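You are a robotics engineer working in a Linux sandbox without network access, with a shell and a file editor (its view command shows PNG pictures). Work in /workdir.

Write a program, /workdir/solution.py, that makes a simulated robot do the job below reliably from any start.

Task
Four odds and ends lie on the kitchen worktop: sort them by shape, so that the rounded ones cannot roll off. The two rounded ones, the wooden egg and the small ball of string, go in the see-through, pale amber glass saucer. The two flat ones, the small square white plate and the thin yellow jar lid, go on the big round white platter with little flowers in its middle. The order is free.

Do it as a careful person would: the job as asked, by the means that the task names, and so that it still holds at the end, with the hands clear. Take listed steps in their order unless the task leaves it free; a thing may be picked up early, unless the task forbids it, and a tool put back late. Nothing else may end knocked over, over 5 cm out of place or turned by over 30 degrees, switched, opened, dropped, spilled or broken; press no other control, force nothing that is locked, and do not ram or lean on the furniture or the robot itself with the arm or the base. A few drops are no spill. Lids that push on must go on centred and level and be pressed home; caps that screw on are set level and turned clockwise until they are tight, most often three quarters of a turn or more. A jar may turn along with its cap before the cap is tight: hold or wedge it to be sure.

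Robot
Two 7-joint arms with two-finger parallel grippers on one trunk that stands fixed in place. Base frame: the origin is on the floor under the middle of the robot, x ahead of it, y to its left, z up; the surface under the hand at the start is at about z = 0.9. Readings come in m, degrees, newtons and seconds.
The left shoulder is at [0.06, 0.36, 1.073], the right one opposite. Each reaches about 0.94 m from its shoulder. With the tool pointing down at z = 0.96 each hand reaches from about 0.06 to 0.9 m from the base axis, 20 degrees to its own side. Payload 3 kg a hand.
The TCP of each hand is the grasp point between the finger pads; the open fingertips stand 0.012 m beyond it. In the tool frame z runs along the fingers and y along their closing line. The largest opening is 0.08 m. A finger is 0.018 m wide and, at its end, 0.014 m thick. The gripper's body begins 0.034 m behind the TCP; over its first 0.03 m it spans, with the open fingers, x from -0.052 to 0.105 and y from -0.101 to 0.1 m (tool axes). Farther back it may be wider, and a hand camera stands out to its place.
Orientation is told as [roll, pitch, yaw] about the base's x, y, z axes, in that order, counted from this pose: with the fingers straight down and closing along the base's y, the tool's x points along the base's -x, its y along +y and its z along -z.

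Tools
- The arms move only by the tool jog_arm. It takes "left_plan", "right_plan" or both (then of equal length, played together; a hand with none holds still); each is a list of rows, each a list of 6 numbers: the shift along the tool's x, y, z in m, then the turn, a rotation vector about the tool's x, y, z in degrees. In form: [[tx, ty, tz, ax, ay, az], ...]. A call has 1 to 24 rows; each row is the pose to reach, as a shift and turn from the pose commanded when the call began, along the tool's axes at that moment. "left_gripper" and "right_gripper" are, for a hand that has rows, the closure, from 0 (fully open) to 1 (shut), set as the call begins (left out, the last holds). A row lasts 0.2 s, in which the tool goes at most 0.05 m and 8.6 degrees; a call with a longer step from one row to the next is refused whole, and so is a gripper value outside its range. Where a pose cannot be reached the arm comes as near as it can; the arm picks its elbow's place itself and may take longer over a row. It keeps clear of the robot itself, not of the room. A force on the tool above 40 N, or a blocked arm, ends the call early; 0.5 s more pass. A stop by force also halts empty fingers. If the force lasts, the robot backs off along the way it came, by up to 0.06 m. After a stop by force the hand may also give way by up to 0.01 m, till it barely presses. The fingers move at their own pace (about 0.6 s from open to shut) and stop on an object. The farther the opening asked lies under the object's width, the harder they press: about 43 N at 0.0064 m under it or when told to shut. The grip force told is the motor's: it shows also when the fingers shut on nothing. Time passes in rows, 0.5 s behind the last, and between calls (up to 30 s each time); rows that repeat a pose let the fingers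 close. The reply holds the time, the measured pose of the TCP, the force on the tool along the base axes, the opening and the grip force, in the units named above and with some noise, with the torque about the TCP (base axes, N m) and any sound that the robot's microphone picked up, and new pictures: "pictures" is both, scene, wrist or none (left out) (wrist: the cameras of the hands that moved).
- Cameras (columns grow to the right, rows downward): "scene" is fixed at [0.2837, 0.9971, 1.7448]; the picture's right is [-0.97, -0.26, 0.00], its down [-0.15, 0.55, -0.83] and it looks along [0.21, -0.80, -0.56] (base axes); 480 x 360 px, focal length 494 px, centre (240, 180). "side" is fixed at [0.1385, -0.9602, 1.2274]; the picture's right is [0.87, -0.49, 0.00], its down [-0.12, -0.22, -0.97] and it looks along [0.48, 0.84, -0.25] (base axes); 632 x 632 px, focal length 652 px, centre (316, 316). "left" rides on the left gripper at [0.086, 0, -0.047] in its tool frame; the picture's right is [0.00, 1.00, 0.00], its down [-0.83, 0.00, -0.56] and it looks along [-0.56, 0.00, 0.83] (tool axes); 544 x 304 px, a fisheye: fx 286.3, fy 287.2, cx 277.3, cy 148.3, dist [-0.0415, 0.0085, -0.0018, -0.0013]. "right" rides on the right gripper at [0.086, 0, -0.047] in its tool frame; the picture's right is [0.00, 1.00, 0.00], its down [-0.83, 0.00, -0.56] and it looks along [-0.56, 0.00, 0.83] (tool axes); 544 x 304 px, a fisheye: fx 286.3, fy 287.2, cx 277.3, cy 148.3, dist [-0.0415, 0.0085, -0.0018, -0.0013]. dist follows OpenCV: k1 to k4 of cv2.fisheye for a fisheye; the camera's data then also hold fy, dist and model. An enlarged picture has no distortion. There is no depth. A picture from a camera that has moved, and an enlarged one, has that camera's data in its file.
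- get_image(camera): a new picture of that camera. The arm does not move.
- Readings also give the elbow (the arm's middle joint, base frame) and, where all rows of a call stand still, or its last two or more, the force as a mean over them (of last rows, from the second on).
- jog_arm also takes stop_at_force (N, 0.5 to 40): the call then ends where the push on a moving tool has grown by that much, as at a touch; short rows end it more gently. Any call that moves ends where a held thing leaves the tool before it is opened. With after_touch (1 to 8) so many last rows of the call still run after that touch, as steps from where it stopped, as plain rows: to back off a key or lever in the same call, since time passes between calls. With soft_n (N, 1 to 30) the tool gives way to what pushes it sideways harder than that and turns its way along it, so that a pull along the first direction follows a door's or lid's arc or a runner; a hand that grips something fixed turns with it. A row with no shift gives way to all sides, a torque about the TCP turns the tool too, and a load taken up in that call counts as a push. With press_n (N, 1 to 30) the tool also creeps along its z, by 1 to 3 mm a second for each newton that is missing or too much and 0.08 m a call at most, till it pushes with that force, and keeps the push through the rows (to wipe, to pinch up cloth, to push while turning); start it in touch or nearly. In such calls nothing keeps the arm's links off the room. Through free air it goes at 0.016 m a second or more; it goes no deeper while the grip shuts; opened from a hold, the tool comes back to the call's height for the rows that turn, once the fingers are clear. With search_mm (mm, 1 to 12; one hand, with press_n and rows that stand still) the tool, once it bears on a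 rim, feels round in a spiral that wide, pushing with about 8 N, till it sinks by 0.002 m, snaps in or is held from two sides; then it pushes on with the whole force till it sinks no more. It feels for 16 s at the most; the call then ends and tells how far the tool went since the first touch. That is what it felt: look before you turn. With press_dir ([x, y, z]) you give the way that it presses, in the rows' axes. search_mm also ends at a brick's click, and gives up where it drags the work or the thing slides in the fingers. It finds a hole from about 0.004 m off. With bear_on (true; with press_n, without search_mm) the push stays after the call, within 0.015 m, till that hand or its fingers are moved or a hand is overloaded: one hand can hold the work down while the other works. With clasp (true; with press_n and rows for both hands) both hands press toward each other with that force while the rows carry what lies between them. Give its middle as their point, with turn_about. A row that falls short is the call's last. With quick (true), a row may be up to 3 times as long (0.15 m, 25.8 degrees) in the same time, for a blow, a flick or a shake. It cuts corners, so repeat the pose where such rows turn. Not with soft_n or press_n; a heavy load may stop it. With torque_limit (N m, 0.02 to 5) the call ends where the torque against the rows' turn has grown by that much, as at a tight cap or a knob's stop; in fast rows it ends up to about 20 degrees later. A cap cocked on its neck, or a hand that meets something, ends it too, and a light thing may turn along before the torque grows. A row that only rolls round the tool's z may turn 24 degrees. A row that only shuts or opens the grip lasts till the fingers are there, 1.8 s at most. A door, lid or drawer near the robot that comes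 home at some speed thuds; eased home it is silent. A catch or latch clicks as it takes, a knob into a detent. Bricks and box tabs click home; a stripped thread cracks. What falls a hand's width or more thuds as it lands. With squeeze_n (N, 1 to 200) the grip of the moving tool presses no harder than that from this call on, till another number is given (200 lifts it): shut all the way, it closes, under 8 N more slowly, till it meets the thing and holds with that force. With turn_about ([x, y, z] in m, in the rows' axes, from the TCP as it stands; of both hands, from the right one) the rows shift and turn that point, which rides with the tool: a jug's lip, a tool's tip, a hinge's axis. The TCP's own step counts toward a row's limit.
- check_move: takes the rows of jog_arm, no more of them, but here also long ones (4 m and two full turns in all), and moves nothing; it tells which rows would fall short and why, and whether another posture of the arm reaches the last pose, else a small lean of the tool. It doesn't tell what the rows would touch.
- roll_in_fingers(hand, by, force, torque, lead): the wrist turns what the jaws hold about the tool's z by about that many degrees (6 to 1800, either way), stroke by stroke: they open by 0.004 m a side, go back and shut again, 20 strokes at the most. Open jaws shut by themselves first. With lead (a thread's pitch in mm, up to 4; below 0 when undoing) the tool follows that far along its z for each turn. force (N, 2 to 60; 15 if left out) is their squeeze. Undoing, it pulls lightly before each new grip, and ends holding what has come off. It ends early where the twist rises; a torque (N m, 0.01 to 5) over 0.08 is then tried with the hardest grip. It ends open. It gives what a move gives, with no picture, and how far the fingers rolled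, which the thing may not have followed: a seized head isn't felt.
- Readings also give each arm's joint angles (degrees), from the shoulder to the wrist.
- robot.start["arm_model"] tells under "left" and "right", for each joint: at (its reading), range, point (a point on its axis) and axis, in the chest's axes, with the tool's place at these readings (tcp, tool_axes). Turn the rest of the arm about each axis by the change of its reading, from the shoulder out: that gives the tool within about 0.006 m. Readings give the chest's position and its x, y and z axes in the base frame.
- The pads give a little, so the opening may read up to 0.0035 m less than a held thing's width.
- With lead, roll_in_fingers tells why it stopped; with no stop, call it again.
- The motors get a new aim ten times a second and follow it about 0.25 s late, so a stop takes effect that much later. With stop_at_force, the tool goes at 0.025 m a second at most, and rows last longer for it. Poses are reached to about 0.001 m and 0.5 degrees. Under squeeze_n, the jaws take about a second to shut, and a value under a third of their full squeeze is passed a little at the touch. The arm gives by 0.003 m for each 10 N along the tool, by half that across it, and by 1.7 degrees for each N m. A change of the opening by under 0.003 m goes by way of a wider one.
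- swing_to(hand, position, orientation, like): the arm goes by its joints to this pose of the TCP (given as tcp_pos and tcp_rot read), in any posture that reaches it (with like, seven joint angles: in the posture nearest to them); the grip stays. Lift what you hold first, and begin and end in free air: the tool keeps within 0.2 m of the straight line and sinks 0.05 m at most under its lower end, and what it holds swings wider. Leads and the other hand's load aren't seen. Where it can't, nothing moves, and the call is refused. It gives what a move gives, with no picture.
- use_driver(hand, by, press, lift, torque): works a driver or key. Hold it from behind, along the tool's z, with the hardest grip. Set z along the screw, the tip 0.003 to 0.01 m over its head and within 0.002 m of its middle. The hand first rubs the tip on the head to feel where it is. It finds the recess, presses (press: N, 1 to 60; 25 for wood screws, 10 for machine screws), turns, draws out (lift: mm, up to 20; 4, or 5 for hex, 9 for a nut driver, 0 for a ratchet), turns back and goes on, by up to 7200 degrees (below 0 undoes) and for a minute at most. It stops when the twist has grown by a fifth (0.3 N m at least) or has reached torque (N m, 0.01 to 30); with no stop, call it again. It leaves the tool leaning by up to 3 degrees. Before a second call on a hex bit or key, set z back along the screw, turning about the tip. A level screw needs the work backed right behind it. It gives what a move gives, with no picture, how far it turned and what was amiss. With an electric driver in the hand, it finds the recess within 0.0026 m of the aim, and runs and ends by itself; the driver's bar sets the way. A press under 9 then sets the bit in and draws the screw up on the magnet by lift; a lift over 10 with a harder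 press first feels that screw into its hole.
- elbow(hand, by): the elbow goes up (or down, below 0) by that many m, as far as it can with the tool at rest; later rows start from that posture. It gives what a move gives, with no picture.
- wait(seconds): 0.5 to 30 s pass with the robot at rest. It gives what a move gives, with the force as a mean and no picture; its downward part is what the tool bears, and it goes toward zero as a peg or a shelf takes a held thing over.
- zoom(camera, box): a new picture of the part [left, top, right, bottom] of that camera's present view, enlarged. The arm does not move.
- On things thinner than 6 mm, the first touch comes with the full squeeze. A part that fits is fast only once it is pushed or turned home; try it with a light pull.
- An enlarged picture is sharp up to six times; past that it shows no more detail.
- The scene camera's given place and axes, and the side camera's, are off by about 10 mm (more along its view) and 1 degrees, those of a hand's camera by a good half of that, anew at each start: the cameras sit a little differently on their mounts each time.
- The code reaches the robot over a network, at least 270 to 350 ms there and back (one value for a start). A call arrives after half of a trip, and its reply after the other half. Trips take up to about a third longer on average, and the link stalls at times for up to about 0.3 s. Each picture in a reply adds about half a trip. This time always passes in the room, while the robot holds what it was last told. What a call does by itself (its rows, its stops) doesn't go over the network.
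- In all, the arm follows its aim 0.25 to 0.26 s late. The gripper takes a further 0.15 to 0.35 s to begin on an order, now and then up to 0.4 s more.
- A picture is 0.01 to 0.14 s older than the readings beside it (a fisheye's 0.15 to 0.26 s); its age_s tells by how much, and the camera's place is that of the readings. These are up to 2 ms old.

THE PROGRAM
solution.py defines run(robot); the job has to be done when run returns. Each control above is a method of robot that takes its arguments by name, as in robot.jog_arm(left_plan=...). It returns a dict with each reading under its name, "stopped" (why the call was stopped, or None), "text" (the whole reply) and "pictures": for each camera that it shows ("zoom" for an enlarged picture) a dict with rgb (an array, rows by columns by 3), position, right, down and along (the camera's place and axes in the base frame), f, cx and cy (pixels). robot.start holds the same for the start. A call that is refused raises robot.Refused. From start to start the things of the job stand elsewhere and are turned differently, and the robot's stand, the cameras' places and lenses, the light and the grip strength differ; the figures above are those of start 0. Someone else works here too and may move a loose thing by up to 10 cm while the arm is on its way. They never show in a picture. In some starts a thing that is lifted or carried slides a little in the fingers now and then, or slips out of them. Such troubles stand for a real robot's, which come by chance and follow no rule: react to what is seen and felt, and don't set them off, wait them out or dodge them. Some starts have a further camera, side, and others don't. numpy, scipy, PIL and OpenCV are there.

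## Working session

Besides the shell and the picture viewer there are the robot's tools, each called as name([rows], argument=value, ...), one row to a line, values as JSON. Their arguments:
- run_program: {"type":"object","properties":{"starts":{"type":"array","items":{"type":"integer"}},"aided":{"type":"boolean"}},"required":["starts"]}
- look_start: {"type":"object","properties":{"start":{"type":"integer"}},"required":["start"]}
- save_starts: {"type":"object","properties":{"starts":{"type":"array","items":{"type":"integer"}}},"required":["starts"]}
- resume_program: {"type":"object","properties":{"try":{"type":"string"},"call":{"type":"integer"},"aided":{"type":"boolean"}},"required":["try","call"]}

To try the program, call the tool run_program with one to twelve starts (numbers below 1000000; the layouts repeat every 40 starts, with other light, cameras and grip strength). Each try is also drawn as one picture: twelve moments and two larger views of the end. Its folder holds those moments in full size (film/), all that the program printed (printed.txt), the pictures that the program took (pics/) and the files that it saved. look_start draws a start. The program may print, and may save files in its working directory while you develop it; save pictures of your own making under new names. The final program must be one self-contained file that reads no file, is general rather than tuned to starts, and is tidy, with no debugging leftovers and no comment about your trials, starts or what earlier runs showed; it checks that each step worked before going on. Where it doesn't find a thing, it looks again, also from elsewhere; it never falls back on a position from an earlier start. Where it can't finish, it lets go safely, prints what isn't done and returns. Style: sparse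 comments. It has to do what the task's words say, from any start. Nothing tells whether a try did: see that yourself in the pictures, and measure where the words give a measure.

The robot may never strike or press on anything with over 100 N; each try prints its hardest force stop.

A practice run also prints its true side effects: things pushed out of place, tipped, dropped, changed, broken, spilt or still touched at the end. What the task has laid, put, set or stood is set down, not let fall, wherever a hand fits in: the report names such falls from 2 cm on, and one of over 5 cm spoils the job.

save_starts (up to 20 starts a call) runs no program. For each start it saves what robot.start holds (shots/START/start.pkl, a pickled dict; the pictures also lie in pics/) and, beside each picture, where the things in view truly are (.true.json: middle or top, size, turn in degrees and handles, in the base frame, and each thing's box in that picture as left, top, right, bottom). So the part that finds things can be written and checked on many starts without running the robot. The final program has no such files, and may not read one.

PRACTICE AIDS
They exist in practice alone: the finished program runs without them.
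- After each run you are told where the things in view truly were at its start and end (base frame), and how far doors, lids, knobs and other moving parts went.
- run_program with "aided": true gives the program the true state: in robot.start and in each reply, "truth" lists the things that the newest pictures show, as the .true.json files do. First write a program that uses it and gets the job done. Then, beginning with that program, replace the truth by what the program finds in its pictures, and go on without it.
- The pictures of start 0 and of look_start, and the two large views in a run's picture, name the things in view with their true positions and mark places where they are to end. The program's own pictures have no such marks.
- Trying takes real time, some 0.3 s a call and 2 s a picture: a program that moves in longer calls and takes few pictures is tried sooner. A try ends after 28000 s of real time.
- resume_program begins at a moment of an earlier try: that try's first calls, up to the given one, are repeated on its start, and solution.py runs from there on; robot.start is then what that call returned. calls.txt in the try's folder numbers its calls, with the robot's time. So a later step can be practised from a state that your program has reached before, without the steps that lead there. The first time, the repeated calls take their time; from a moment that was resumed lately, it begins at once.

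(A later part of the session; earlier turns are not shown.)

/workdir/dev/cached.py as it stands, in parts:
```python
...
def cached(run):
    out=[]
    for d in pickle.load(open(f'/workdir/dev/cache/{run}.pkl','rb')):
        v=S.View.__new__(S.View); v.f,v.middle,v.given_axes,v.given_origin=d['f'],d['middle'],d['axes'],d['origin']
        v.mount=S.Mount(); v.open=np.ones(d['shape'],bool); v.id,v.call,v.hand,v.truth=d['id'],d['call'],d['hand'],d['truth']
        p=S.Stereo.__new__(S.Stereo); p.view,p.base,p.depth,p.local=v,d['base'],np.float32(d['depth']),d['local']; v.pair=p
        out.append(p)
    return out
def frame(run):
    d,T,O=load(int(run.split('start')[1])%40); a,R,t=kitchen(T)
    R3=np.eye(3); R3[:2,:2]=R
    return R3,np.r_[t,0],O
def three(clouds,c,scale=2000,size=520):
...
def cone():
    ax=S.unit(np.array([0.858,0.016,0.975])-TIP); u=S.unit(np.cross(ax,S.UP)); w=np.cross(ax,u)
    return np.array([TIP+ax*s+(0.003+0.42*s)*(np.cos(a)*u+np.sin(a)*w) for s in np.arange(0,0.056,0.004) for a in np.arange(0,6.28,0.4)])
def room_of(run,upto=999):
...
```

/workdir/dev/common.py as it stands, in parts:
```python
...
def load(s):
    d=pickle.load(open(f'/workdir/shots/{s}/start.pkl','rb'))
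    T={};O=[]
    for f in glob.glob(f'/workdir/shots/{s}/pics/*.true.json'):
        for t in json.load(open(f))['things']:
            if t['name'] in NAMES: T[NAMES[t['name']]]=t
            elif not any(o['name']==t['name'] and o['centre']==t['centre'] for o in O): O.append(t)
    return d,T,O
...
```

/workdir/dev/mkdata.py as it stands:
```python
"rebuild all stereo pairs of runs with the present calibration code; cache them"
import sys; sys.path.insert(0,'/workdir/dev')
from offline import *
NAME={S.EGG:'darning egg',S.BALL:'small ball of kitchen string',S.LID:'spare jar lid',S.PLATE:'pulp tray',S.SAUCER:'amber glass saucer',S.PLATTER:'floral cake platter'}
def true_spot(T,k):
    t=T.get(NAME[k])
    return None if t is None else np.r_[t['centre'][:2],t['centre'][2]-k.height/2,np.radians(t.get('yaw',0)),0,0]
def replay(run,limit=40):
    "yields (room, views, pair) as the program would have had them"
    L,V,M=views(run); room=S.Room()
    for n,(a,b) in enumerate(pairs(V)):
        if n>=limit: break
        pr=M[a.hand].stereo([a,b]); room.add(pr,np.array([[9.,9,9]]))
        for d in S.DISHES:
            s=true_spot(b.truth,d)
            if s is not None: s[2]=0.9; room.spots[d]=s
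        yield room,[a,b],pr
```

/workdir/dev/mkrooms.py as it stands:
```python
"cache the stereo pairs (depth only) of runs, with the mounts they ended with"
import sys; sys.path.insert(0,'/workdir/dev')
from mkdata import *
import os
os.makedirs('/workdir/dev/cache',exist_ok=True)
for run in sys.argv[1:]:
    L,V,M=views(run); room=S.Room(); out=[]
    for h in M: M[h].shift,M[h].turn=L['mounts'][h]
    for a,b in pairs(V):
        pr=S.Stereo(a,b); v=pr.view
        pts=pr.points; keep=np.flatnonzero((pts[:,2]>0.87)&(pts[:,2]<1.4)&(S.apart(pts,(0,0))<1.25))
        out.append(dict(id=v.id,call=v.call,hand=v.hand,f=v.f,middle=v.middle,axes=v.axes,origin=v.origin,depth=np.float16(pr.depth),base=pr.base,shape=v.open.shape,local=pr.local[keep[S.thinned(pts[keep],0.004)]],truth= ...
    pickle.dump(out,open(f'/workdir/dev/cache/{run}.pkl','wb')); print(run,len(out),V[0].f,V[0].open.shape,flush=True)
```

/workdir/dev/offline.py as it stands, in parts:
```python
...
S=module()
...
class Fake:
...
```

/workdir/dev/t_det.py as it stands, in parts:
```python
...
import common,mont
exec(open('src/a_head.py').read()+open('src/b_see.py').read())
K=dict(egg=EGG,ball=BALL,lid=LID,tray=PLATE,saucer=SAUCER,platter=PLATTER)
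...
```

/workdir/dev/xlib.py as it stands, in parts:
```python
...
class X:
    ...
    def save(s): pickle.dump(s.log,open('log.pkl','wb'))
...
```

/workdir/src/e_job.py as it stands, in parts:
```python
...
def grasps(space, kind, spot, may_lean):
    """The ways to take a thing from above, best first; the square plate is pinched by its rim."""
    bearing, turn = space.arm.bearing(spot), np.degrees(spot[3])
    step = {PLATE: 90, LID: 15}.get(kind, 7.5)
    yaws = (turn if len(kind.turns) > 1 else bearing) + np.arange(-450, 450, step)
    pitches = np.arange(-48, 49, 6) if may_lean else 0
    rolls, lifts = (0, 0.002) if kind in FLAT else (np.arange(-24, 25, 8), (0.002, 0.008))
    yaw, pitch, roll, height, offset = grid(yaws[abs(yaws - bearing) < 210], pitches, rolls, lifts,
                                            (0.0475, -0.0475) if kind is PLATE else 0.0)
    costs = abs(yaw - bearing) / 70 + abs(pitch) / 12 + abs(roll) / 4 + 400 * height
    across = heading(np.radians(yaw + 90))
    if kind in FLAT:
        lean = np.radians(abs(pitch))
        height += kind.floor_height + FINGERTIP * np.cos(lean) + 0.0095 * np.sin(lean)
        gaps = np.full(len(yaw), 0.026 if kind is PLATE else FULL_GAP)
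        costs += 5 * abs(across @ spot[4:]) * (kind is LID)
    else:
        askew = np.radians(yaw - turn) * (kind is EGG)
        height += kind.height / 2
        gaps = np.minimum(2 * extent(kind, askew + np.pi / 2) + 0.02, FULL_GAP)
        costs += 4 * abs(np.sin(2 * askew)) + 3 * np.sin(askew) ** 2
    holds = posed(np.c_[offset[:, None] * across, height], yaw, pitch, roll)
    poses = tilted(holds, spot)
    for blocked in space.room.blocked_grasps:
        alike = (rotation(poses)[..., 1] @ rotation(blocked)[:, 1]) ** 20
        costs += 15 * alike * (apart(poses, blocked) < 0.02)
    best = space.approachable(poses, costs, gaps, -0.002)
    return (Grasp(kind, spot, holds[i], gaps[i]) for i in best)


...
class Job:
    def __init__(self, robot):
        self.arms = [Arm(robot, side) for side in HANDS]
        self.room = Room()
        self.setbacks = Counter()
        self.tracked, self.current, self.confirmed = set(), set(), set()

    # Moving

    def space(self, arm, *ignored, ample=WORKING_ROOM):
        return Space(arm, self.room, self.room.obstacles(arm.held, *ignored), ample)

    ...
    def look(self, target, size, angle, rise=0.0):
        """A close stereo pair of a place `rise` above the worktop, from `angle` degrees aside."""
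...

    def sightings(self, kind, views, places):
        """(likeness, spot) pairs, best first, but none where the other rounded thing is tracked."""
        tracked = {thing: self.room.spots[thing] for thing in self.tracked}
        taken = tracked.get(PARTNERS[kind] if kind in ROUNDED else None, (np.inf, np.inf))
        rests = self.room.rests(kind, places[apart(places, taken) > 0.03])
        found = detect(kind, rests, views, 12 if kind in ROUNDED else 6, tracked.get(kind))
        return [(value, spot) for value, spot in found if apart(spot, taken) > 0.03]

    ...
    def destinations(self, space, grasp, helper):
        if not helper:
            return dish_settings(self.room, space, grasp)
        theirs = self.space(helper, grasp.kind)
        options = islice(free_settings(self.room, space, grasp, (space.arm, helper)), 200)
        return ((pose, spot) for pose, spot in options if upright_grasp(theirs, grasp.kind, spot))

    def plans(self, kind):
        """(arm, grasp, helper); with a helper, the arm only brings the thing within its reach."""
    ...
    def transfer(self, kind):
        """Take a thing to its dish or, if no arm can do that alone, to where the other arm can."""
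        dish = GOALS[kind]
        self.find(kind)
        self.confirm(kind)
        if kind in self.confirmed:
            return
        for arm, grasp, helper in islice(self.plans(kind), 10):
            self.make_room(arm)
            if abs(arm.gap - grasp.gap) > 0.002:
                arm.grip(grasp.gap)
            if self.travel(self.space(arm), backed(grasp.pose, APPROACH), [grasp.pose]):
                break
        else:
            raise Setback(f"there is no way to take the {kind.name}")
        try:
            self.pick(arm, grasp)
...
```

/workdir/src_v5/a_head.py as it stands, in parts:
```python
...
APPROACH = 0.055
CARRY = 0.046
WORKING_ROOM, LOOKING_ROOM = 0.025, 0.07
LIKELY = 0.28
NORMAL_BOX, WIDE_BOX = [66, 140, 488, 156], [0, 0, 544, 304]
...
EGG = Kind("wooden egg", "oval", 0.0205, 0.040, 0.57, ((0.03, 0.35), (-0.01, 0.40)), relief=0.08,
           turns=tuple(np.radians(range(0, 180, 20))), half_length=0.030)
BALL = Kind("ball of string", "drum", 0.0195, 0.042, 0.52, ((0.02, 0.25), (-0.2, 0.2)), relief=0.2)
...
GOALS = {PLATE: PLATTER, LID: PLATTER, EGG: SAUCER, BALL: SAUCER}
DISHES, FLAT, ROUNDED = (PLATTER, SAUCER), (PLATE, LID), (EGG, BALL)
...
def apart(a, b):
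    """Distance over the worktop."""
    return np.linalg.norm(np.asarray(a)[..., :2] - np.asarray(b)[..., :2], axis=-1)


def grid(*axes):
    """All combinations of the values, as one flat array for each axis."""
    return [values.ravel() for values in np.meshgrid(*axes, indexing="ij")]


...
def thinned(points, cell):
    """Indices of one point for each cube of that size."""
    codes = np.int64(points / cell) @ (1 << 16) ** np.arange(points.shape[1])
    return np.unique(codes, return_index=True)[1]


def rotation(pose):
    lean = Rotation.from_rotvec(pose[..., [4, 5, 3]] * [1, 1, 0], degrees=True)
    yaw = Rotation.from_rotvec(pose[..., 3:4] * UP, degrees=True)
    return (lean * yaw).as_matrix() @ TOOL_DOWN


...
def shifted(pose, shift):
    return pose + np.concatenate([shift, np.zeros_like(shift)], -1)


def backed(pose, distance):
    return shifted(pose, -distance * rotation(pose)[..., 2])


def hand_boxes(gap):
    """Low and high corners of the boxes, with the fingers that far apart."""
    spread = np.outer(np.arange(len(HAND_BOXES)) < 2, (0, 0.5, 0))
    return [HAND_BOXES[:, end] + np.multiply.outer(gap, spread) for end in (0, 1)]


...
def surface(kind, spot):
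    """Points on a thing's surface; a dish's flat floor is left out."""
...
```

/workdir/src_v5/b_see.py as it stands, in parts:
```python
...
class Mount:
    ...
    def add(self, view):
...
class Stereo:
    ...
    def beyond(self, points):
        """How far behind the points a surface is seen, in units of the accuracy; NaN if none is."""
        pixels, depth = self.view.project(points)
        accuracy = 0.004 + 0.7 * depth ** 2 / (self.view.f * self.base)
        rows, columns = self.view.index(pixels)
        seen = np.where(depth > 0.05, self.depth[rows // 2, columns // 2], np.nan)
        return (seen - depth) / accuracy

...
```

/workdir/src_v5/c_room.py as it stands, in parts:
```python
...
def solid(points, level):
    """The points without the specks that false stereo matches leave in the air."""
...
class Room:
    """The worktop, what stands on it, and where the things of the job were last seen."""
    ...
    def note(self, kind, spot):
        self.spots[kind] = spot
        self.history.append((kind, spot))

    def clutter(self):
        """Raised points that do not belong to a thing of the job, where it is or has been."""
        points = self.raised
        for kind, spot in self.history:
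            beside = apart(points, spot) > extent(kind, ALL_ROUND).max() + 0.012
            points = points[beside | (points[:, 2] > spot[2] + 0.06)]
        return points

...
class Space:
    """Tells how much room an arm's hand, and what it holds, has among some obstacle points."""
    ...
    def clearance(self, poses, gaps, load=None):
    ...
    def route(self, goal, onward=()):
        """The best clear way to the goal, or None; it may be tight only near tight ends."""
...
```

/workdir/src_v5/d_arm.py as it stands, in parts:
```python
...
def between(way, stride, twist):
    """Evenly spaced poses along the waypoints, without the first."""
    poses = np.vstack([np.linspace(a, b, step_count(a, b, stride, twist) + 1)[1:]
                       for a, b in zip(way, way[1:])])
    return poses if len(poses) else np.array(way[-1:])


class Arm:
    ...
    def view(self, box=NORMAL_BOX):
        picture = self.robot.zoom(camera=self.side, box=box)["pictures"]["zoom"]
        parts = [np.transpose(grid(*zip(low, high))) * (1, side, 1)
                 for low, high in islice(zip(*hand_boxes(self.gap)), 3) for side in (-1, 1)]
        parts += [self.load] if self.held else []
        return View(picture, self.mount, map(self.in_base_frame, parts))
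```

```bash
cd /workdir && grep -h -E "^look|detect string" runs/013*/trace.txt | cut -c1-150; python3 dev/mkrooms.py 013_start112 013_start72 013_start50; cd dev; cat > t_unk2.py <<'EOF'
from cached import *
for run in sys.argv[1:]:
    R,t,O=frame(run); K=cone()@R.T+t; room=S.Room(); P=cached(run)
    G=np.transpose(S.grid(np.arange(0.70,1.02,0.01),np.arange(-0.3,0.16,0.01),np.arange(0.94,1.07,0.01)))@R.T+t
    for n,p in enumerate(P):
        room.add(p,np.array([[9.,9,9]])); G=G[~(p.beyond(G)>1.5)]
        if n>=len(P)-7:
            C=room.raised; tall=C[C[:,2]>0.95]; d=S.cKDTree(tall).query(G)[0]; U=G[(d<0.07)&(d>0.015)]
            print(run,p.view.id,'tip to this pair',S.cKDTree(p.points).query(K)[0].max().round(3),'to clutter',S.cKDTree(C).query(K)[0].max().round(3),'to doubts',S.cKDTree(np.r_[C,U]).query(K)[0].max().round(3),len(U))
EOF
python3 t_unk2.py 013_start112 013_start72 013_start50; cd ..; N=$(grep -h "^look" runs/013_start112/trace.txt | sed 's/.*\] \[\([0-9]*\), \([0-9]*\)\] .*/\1n/' | tr '\n' ' '); python3 dev/show.py 013_start112 view/a.png -s 320 $N
```

```text
  detect string v[0, 3, 4, 6, 8, 10] 0.61 [0.922, -0.157] | 0.21 [0.683, 0.557] tint [0.09, 0.03] err [-1.0, -2.0] 1.6s
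  detect string v[12, 13] 0.88 [0.922, -0.156] | 0.04 [0.949, -0.142] tint [0.08, 0.02] err [-1.0, -1.0] 0.7s
look 0 [0.924, -0.098] [14, 15] [[0.75, -0.12, 1.1, 16.85, 6.96, -22.97]]
look 40 [0.892, -0.116] [16, 17] [[0.83, -0.17, 1.05, 56.34, 19.98, -13.3]]
look -40 [0.892, -0.116] [18, 19] [[0.79, -0.04, 1.1, -23.65, -9.63, -21.98]]
look 65 [0.892, -0.116] [20, 21] [[0.83, -0.17, 1.05, 56.34, 19.98, -13.3]]
look -65 [0.892, -0.116] [22, 23] [[0.79, -0.04, 1.1, -23.65, -9.63, -21.98]]
  detect string v[0, 3, 4, 6, 8, 10] 0.44 [0.923, -0.143] | 0.32 [0.714, 0.433] tint [0.08, -0.21] err [1.0, -1.0] 1.9s
  detect string v[0, 3, 4, 6, 8, 10, 12] 0.30 [0.657, 0.44] | 0.25 [0.644, 0.55] tint [0.26, 0.09] err [-265.0, 582.0] 2.7s
  detect string v[0, 3, 4, 6, 8, 10, 12, 14] 0.28 [0.657, 0.44] | 0.27 [0.644, 0.549] tint [0.25, 0.06] err [-265.0, 582.0] 2.7s
  detect string v[0, 3, 4, 6, 8, 10, 12, 14] 0.28 [0.657, 0.44] | 0.27 [0.644, 0.549] tint [0.25, 0.06] err [-265.0, 582.0] 3.0s
  detect string v[16, 17] 0.20 [0.567, -0.05] | 0.17 [0.669, -0.241] tint [0.0, 0.03] err [-355.0, 92.0] 0.8s
  detect string v[16, 17] 0.57 [0.926, -0.142] | 0.24 [0.684, -0.296] tint [0.12, -0.21] err [4.0, -0.0] 1.0s
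  detect string v[18, 19] 0.75 [0.922, -0.144] | 0.09 [0.885, -0.121] tint [0.14, -0.22] err [-0.0, -2.0] 0.7s
look 0 [0.901, -0.093] [20, 21] [[0.73, -0.12, 1.1, 17.6, 7.26, -22.88]]
look 40 [0.901, -0.093] [22, 23] [[0.82, -0.18, 1.05, 57.61, 20.27, -12.86]]
look -40 [0.901, -0.093] [24, 25] [[0.8, -0.02, 1.1, -22.39, -9.14, -22.19]]
look 65 [0.891, -0.101] [26, 27] [[0.83, -0.16, 1.05, 57.29, 20.19, -12.97]]
look -65 [0.903, -0.093] [28, 29] [[0.8, -0.02, 1.1, -22.41, -9.15, -22.19]]
  detect string v[0, 3, 4, 6, 8, 10] 0.63 [0.919, -0.154] | 0.31 [0.708, 0.44] tint [0.1, -0.01] err [-4.0, 1.0] 1.8s
  detect string v[12, 13] 0.89 [0.921, -0.154] | 0.10 [0.949, -0.142] tint [0.09, 0.02] err [-2.0, 1.0] 0.6s
look 0 [0.922, -0.097] [14, 15] [[0.75, -0.12, 1.1, 16.93, 6.99, -22.96]]
look 40 [0.897, -0.111] [16, 17] [[0.83, -0.16, 1.05, 56.58, 20.03, -13.22]]
look -40 [0.897, -0.113] [18, 19] [[0.8, -0.04, 1.1, -23.54, -9.58, -22.0]]
look 65 [0.897, -0.113] [20, 21] [[0.83, -0.17, 1.05, 56.46, 20.0, -13.26]]
look -65 [0.897, -0.113] [22, 23] [[0.8, -0.04, 1.1, -23.54, -9.59, -22.0]]
013_start112 12 290.1 (544, 544)
013_start72 12 290.1 (544, 544)
013_start50 15 290.1 (544, 544)
013_start112 10 tip to this pair 0.144 to clutter 0.083 to doubts 0.016 3411
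013_start112 12 tip to this pair 0.057 to clutter 0.057 to doubts 0.01 2562
013_start112 14 tip to this pair 0.021 to clutter 0.017 to doubts 0.016 1485
013_start112 16 tip to this pair 0.022 to clutter 0.016 to doubts 0.016 1020
013_start112 18 tip to this pair 0.021 to clutter 0.015 to doubts 0.015 892
013_start112 20 tip to this pair 0.021 to clutter 0.015 to doubts 0.015 828
013_start112 22 tip to this pair 0.02 to clutter 0.014 to doubts 0.014 793
013_start72 10 tip to this pair 0.145 to clutter 0.079 to doubts 0.023 3478
013_start72 12 tip to this pair 0.054 to clutter 0.071 to doubts 0.009 2988
013_start72 14 tip to this pair 0.023 to clutter 0.017 to doubts 0.015 1687
013_start72 16 tip to this pair 0.018 to clutter 0.014 to doubts 0.014 1159
013_start72 18 tip to this pair 0.019 to clutter 0.014 to doubts 0.014 918
013_start72 20 tip to this pair 0.019 to clutter 0.014 to doubts 0.014 882
013_start72 22 tip to this pair 0.02 to clutter 0.014 to doubts 0.014 847
013_start50 16 tip to this pair 0.039 to clutter 0.025 to doubts 0.013 3005
013_start50 18 tip to this pair 0.08 to clutter 0.025 to doubts 0.013 3356
013_start50 20 tip to this pair 0.021 to clutter 0.017 to doubts 0.017 2359
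013_start50 22 tip to this pair 0.038 to clutter 0.017 to doubts 0.017 1348
013_start50 24 tip to this pair 0.023 to clutter 0.014 to doubts 0.014 1009
013_start50 26 tip to this pair 0.034 to clutter 0.014 to doubts 0.014 956
013_start50 28 tip to this pair 0.029 to clutter 0.014 to doubts 0.014 866
```

View /workdir/view/a.png

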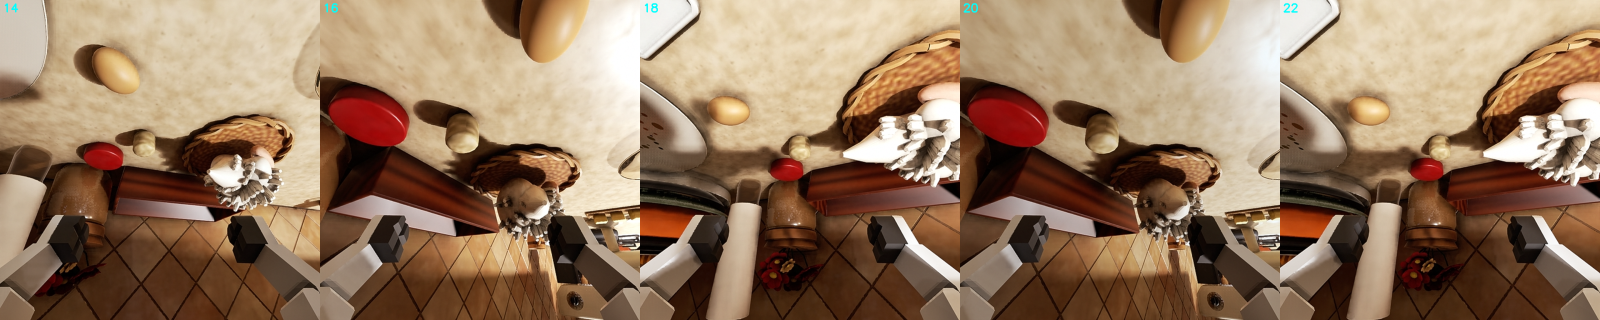

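```bash
cd /workdir && python3 - <<'EOF'
p='src/e_job.py'; s=open(p).read()
s=s.replace('''    def sightings(self, kind, views, places):''','''    def scout(self, kind):
        """Look closely at tall clutter beside a thing's way; from afar its smooth parts are lost."""
        way = np.linspace(self.room.spots[kind], self.room.spots[GOALS[kind]], 20)[:, :2]
        for angle in (0, 40, -40):
            points = self.room.clutter()
            places = points[points[:, 2] > self.room.level + TALL, :2]
            distances = cKDTree(way).query(places)[0]
            distances[cKDTree(self.scouted).query(places)[0] < 0.1] = np.inf
            if distances.min(initial=np.inf) < 0.19:
                self.scouted = np.r_[self.scouted, [places[distances.argmin()]]]
                self.look(self.scouted[-1], 0.12, angle, rise=0.08)

    def sightings(self, kind, views, places):''')
s=s.replace('''        self.tracked, self.current, self.confirmed = set(), set(), set()
''','''        self.tracked, self.current, self.confirmed = set(), set(), set()
        self.scouted = np.zeros((0, 2))
''')
s=s.replace('''            return
        for arm, grasp, helper in islice(self.plans(kind), 10):''','''            return
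        self.scout(kind)
        for arm, grasp, helper in islice(self.plans(kind), 10):''')
s=s.replace('''    rolls, lifts = (0, 0.002) if kind in FLAT else (np.arange(-24, 25, 8), (0.002, 0.008))
''','''    rolls = 0 if kind in FLAT else np.arange(-24, 25, 8)
    lifts = {EGG: (-0.0045, -0.001, 0.003, 0.008), BALL: (0.002, 0.008)}.get(kind, 0.002)
''')
open(p,'w').write(s)
p='src/a_head.py'; s=open(p).read()
s=s.replace('''CARRY = 0.046
''','''CARRY = 0.046
TALL = 0.05
''')
open(p,'w').write(s)
EOF
cd dev && cat > t_ref.py <<'EOF'
"reference clutter in the kitchen frame, from the runs with close looks"
from cached import *
out=[cone()]
for run in sys.argv[1:]:
    R,t,O=frame(run); out.append((room_of(run).clutter()-t)@R)
P=np.vstack(out[1:]); who=np.concatenate([np.full(len(o),i) for i,o in enumerate(out[1:])])
ok=sum(S.cKDTree(o).query(P)[0]<0.005 for o in out[1:])>=2
P=np.vstack([out[0],P[ok]]); P=P[S.thinned(P,0.003)]; np.save('cache/ref.npy',P); print(len(P))
EOF
python3 t_ref.py 013_start112 013_start72 013_start50
cat > t_pocket.py <<'EOF'
"plan the ball on a recorded map and measure the real room with the reference"
from cached import *
r=lambda a,n=3:np.round(np.asarray(a,float),n).tolist()
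for a in sys.argv[1:]:
    run,upto=a.split(':'); R,t,O=frame(run); d,T,O=load(int(run.split('start')[1])%40)
    J=S.Job(Fake(d)); J.room=room_of(run,int(upto)); ref=np.load('cache/ref.npy')@R.T+t; ref=ref[ref[:,2]>0.93]
    for k in (S.PLATE,S.LID,S.EGG): J.room.spots.pop(k)
    J.room.note(S.EGG,J.room.spots[S.SAUCER]+[0.01,0.023,0.005,1,0,0])
    k=S.BALL; t0=time.process_time()
    for a_ in J.arms: a_.pose=a_.home
    for n,(arm,g,helper) in enumerate(S.islice(J.plans(k),2)):
        arm.pose=arm.home; arm.held=arm.load=None; arm.reading=dict(arm.reading); arm.reading[arm.side+'_finger_gap']=g.gap
        true=S.Space(arm,J.room,ref,0.05)
        way=J.space(arm).route(S.backed(g.pose,S.APPROACH))
        c0=true.distances(P:=S.between([arm.pose,*way],0.005,3),np.full(len(P),g.gap)).min() if way else np.nan
        c1=true.distances(S.backed(g.pose,np.linspace(0,0.055,8)[:,None]),np.full(8,g.gap)).min()
        c=J.space(arm,k).clearance(g.pose[None],g.gap)[0]; ax=S.rotation(g.pose)
        arm.held,arm.load=k,(S.surface(k,g.spot)-g.pose[:3])@ax; arm.reading[arm.side+'_finger_gap']=0.039
        arm.pose=S.shifted(g.pose,S.CARRY*ax[:,2]/ax[2,2]); sp=J.space(arm); way=None
        for pose,spot in S.islice(J.destinations(sp,g,helper),12):
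            way=sp.route(S.shifted(pose,S.UP*(0.9+S.CARRY-spot[2])))
            if way: break
        c2=true.clearance(S.between([arm.pose,*way],0.005,3),0.039,arm.load).min() if way else np.nan
        print(a,arm.side,r(g.pose[3:],0),f'map {c*1000:.0f} true: in {c0*1000:.0f} grasp {c1*1000:.0f} carry {c2*1000:.0f}',[r(w[:3],2) for w in way or []],f'{time.process_time()-t0:.1f}s')
        arm.held=arm.load=None
EOF
python3 t_pocket.py 013_start112:13 013_start112:15 013_start112:19 013_start72:15 013_start72:19 013_start50:21 013_start50:25
```

```text
65524
013_start112:13 right [178.0, -1.0, -36.0] map 8 true: in -5 grasp -5 carry -5 [[0.89, -0.15, 0.97], [0.66, 0.04, 0.97], [0.66, 0.04, 0.97]] 2.0s
013_start112:13 right [-2.0, -1.0, -36.0] map 8 true: in -5 grasp -5 carry -2 [[0.89, -0.15, 0.98], [0.65, 0.06, 0.98], [0.65, 0.06, 0.98]] 3.4s
013_start112:15 right [-32.0, -2.0, -34.0] map 3 true: in 17 grasp 5 carry 20 [[0.89, -0.15, 1.0], [0.74, -0.09, 1.0], [0.65, 0.06, 1.0], [0.65, 0.06, 0.98]] 2.2s
013_start112:15 right [13.0, 16.0, -33.0] map 1 true: in 20 grasp -2 carry 23 [[0.89, -0.17, 0.98], [0.65, 0.06, 0.98], [0.65, 0.06, 0.98]] 3.5s
013_start112:19 right [-32.0, -2.0, -34.0] map 6 true: in 17 grasp 5 carry 20 [[0.89, -0.15, 1.0], [0.74, -0.09, 1.0], [0.65, 0.06, 1.0], [0.65, 0.06, 0.98]] 2.2s
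013_start112:19 right [-24.0, 2.0, -34.0] map 6 true: in 17 grasp 4 carry 22 [[0.89, -0.16, 1.0], [0.74, -0.09, 1.0], [0.66, 0.04, 1.0], [0.66, 0.04, 0.98]] 3.6s
013_start72:15 right [-24.0, 2.0, -34.0] map 5 true: in 17 grasp 4 carry 22 [[0.89, -0.16, 1.0], [0.74, -0.09, 1.0], [0.66, 0.04, 1.0], [0.66, 0.04, 0.98]] 2.1s
013_start72:15 right [28.0, 17.0, -32.0] map -0 true: in 19 grasp -5 carry 22 [[0.89, -0.17, 0.97], [0.65, 0.06, 0.97], [0.65, 0.06, 0.97]] 3.6s
013_start72:19 right [-32.0, -2.0, -34.0] map 7 true: in 17 grasp 5 carry 20 [[0.89, -0.15, 1.0], [0.74, -0.09, 1.0], [0.65, 0.06, 1.0], [0.65, 0.06, 0.98]] 2.3s
013_start72:19 right [201.0, 20.0, -31.0] map 5 true: in 24 grasp 2 carry 26 [[0.89, -0.17, 0.97], [0.65, 0.06, 0.97], [0.65, 0.06, 0.97]] 3.7s
013_start50:21 right [-23.0, 3.0, -34.0] map 12 true: in 25 grasp -4 carry 11 [[0.84, -0.16, 0.98], [0.59, -0.07, 0.98], [0.64, -0.04, 0.98]] 2.0s
013_start50:21 right [-16.0, 7.0, -33.0] map 12 true: in 26 grasp -2 carry 13 [[0.84, -0.16, 0.98], [0.6, -0.08, 0.98], [0.65, -0.05, 0.98]] 3.3s
013_start50:25 right [-23.0, 3.0, -34.0] map 12 true: in 25 grasp -4 carry 20 [[0.84, -0.16, 1.0], [0.59, -0.07, 1.0], [0.64, -0.04, 0.98]] 2.7s
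013_start50:25 right [-16.0, 7.0, -33.0] map 9 true: in 26 grasp -2 carry 18 [[0.84, -0.16, 1.0], [0.6, -0.08, 1.0], [0.65, -0.05, 0.98]] 4.6s
```

```bash
cd /workdir/dev && cat > t_p2.py <<'EOF'
from cached import *
run='013_start50'; R,t,O=frame(run); room=room_of(run,25); ref=np.load('cache/ref.npy')@R.T+t; ref=ref[ref[:,2]>0.93]
pose=np.array([0.922,-0.143,0.923,-23,3,-34.]); ax=S.rotation(pose); lo,hi=S.hand_boxes(0.059)
for name,P in (('ref',ref),('map',room.clutter())):
  for b in (0,0.03,0.055):
    q=(P-S.backed(pose,b)[:3])@ax; q[:,1]=abs(q[:,1])
    d=np.array([np.linalg.norm(q-np.clip(q,l,h),axis=1) for l,h in zip(lo,hi)]); j=np.argsort(d.min(0))[[0,3,10]]
    print(name,b,[(int(d[:,i].argmin()),round(d[:,i].min(),3),P[i].round(3).tolist()) for i in j])
sel=lambda P:P[(P[:,0]<0.9)&(P[:,2]>0.93)]
cv2.imwrite('../view/a.png',three([(sel(ref),(190,190,190)),(sel(room.clutter()),None),(cone()[:16]@R.T+t,(255,0,255))],np.array([0.84,-0.04,0.98]),3500))
EOF
python3 t_p2.py
```

```text
ref 0 [(1, np.float64(0.0), [0.901, -0.172, 0.932]), (5, np.float64(0.014), [0.847, -0.046, 0.993]), (3, np.float64(0.015), [0.886, -0.03, 0.977])]
ref 0.03 [(0, np.float64(0.0), [0.901, -0.172, 0.932]), (3, np.float64(0.017), [0.871, -0.03, 0.997]), (3, np.float64(0.02), [0.882, -0.033, 0.977])]
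ref 0.055 [(0, np.float64(0.023), [0.901, -0.172, 0.932]), (2, np.float64(0.024), [0.872, -0.031, 0.994]), (3, np.float64(0.026), [0.861, -0.023, 1.002])]
map 0 [(0, np.float64(0.013), [0.93, -0.19, 0.917]), (0, np.float64(0.015), [0.926, -0.199, 0.915]), (3, np.float64(0.016), [0.88, -0.034, 0.977])]
map 0.03 [(3, np.float64(0.019), [0.871, -0.027, 0.997]), (3, np.float64(0.02), [0.86, -0.055, 0.983]), (3, np.float64(0.021), [0.88, -0.024, 0.984])]
map 0.055 [(3, np.float64(0.022), [0.865, -0.027, 1.001]), (3, np.float64(0.025), [0.869, -0.028, 0.995]), (3, np.float64(0.029), [0.86, -0.022, 1.0])]
```

View /workdir/view/a.png

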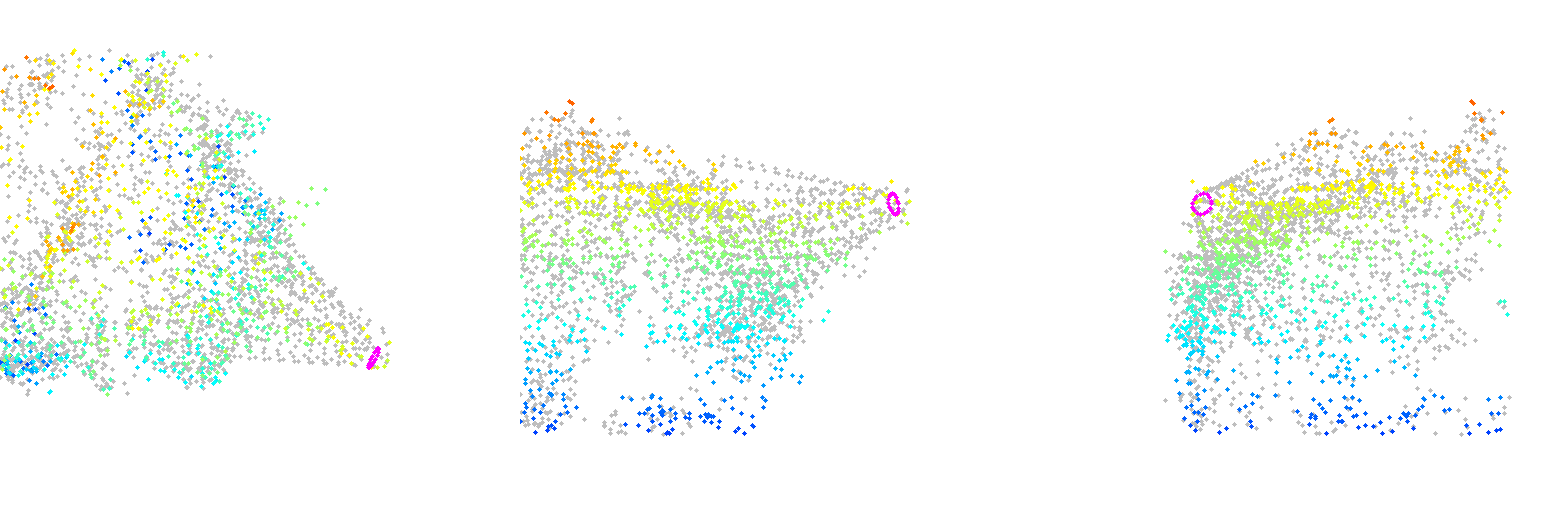

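```bash
cd /workdir && sed -i 's/lifts = {EGG: (-0.0045, -0.001, 0.003, 0.008), BALL/lifts = {EGG: (-0.0045, 0.001, 0.008), BALL/' src/e_job.py && python3 - <<'EOF'
import sys; sys.path.insert(0,'dev')
from cached import *
P=np.load('dev/cache/ref.npy'); P=P[S.thinned(P,0.005)]; P=S.solid(P,0.9)
bad=(P[:,0]<0.93)&(P[:,1]<-0.1)&(P[:,1]>-0.3)&(P[:,2]<0.96)&~(S.apart(P,(0.955,-0.225))<0.045)
print(len(P),bad.sum()); pickle.dump(dict(clutter=P[~bad]),open('dev/cache/refcloud.pkl','wb'))
EOF
(python3 dev/t_plan.py $(seq 0 19) dev/cache/refcloud.pkl > /tmp/p1.log 2>&1 &); python3 dev/t_plan.py $(seq 20 39) dev/cache/refcloud.pkl > /tmp/p2.log 2>&1; sleep 25; cat /tmp/p1.log /tmp/p2.log | sed 's/squ:[^|]*| //' | cut -c1-150
```

```text
43660 0
0 yel:l* y-7 l0 c25/25 | yel:r y44 l0 c25/16 | woo:r y-4 l0 c13/9 up20 | bal:r y-20 l24 c14/6 8.7s
1 yel:l y47 l0 c25/6 | woo:l y-44 l0 c25/7 | bal:l y6 l0 c25/8 up20 4.2s
2 yel:l* y-7 l0 c25/25 | yel:r y44 l0 c25/16 | woo:r y45 l0 c25/8 | bal:r y-27 l18 c19/7 BEND e74 8.4s
3 yel:l* y-15 l0 c25/25 | yel:r y44 l0 c25/16 | woo:r y42 l0 c19/7 | bal:r y50 l6 c25/7 BEND e55 6.3s
4 yel:l* y-6 l0 c25/23 | yel:r y44 l0 c25/16 BEND e87 | woo:r y-50 l6 c24/7 | bal:r y11 l6 c25/8 BEND e121 7.9s
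5 yel:r y38 l0 c23/13 BEND e87 | woo:r y83 l0 c25/7 | bal:r y16 l24 c20/8 BEND e75 4.8s
6 yel:r y44 l0 c25/16 BEND e53 | woo:r y-27 l0 c14/9 | bal:r y-37 l18 c9/7 6.4s
7 yel:l* y-12 l0 c25/25 | yel:r y44 l0 c25/16 BEND e87 | woo:r y-18 l0 c17/8 | bal:r y43 l0 c25/7 6.6s
8 yel:l* y26 l0 c21/25 | yel:r y44 l0 c25/16 | woo:r y58 l6 c17/7 | bal:r y-44 l24 c15/8 up20 9.7s
9 yel:l* y-13 l0 c25/25 | yel:r y44 l0 c25/16 BEND e86 | woo:r y16 l0 c19/7 | bal:r y-21 l12 c25/7 up20 8.7s
10 yel:l* y-7 l0 c25/25 | yel:r y44 l0 c25/16 | woo:r y95 l0 c25/11 BEND e140 | bal:r y37 l36 c5/12 BEND e103 9.2s
11 yel:l* y-18 l0 c25/25 | yel:r y38 l0 c25/13 | woo:r y191 l36 c7/5 | bal:r y8 l24 c24/8 BEND e145 10.7s
12 yel:r y41 l0 c25/14 BEND e78 | woo:r y80 l0 c25/7 | bal:r y10 l12 c25/7 6.4s
13 yel:l* y-9 l0 c25/25 | yel:r y44 l0 c25/16 BEND e87 | woo:r y86 l0 c25/4 | bal:r y12 l12 c25/7 BEND e86 8.7s
14 yel:l* y-8 l0 c25/22 | yel:r y46 l0 c25/16 up20 | woo:r y10 l0 c25/7 | bal:r y83 l6 c24/8 BEND e67 9.2s
15 yel:r y45 l0 c25/17 BEND e67 | woo:r y89 l0 c25/3 | bal:r y11 l12 c25/7 5.9s
16 yel:l* y-9 l0 c25/25 | yel:r y44 l0 c25/16 | woo:r y71 l0 c25/7 | bal:r y-27 l24 c17/7 BEND e68 7.3s
17 yel:l* y-10 l0 c25/22 | yel:r y45 l0 c25/17 BEND e78 | woo:r y0 l0 c25/8 | bal:r y95 l6 c24/7 BEND e103 8.8s
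18 yel:r y17 l0 c24/16 up20 | woo:r y-5 l0 c17/7 | bal:r y41 l0 c22/7 up20 5.8s
19 yel:r y35 l0 c25/14 BEND e94 | woo:r y-81 l0 c25/4 | bal:r y57 l6 c22/7 7.0s
20 yel:l* y-8 l0 c25/25 | yel:r y44 l0 c25/16 up20 | woo:r y75 l6 c15/7 | bal:r y11 l0 c25/7 BEND e81 10.8s
21 yel:l* y-11 l0 c25/25 | yel:r y44 l0 c25/16 up20 | woo:r y56 l0 c17/9 | bal:r y29 l0 c23/8 8.7s
22 yel:r y37 l0 c23/12 | woo:r y-16 l18 c8/6 up20 | bal:r y11 l0 c25/7 BEND e81 6.6s
23 yel:l* y-15 l0 c25/21 | yel:r y40 l0 c25/14 | woo:r y38 l0 c22/11 | bal:r y9 l24 c23/6 BEND e45 6.0s
24 yel:l y64 l0 c25/14 up20 | woo:l y2 l12 c18/7 | bal:l y4 l0 c25/7 6.2s
25 yel:l* y-12 l0 c25/25 | yel:r y44 l0 c25/16 BEND e87 | woo:r y36 l0 c16/11 | bal:r y53 l0 c23/6 7.8s
26 yel:r y42 l0 c25/14 | woo:r y52 l6 c24/7 | bal:r y4 l0 c21/7 BEND e81 6.3s
27 yel:l* y-12 l0 c25/25 | yel:r y44 l0 c25/16 | woo:r y-60 l6 c21/7 | bal:r y6 l6 c25/7 BEND e148 9.2s
28 yel:l* y-12 l0 c25/23 | yel:r y21 l0 c25/13 | woo:r y42 l0 c16/9 up20 | bal:r y22 l0 c25/8 7.5s
29 yel:r y40 l0 c25/14 BEND e108 | woo:r y96 l0 c25/4 | bal:r y11 l12 c25/7 BEND e88 5.7s
30 yel:l* y-6 l0 c25/25 | yel:r y44 l0 c25/16 up20 | woo:r y95 l0 c25/4 | bal:r y-32 l6 c25/7 up20 9.0s
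31 yel:l* y-5 l0 c25/25 | yel:r y44 l0 c25/16 BEND e87 | woo:r y70 l0 c22/7 | bal:r y-25 l6 c25/7 up20 10.1s
32 yel:l* y-5 l0 c25/25 | yel:r y23 l0 c25/13 | woo:r y-30 l0 c18/8 BEND e100 | bal:r y58 l34 c15/11 8.8s
33 yel:l* y-17 l0 c25/25 | yel:r y42 l0 c25/15 up20 | woo:r y43 l0 c25/7 | bal:r y5 l6 c25/7 BEND e50 9.3s
34 yel:r y42 l0 c25/15 BEND e53 | woo:r y60 l0 c19/4 | bal:r y7 l6 c25/7 up20 5.7s
35 yel:l* y-7 l0 c25/25 | yel:r y38 l0 c25/13 | woo:r y180 l30 c15/9 | bal:r y9 l18 c25/8 9.2s
36 yel:l* y-3 l0 c22/25 | yel:r y8 l0 c23/13 BEND e88 | woo:r y97 l0 c25/3 | bal:r y83 l12 c25/8 BEND e83 7.0s
37 yel:l y85 l0 c25/14 up20 | woo:l y-18 l0 c20/4 up20 | bal:l y31 l0 c25/8 5.5s
38 yel:r y43 l0 c25/16 BEND e98 | woo:r y83 l0 c22/4 | bal:r y50 l0 c23/7 5.2s
39 yel:r y45 l0 c25/17 | woo:r y66 l0 c25/3 BEND e138 | bal:r y-32 l12 c20/7 up20 BEND e107 6.7s
```

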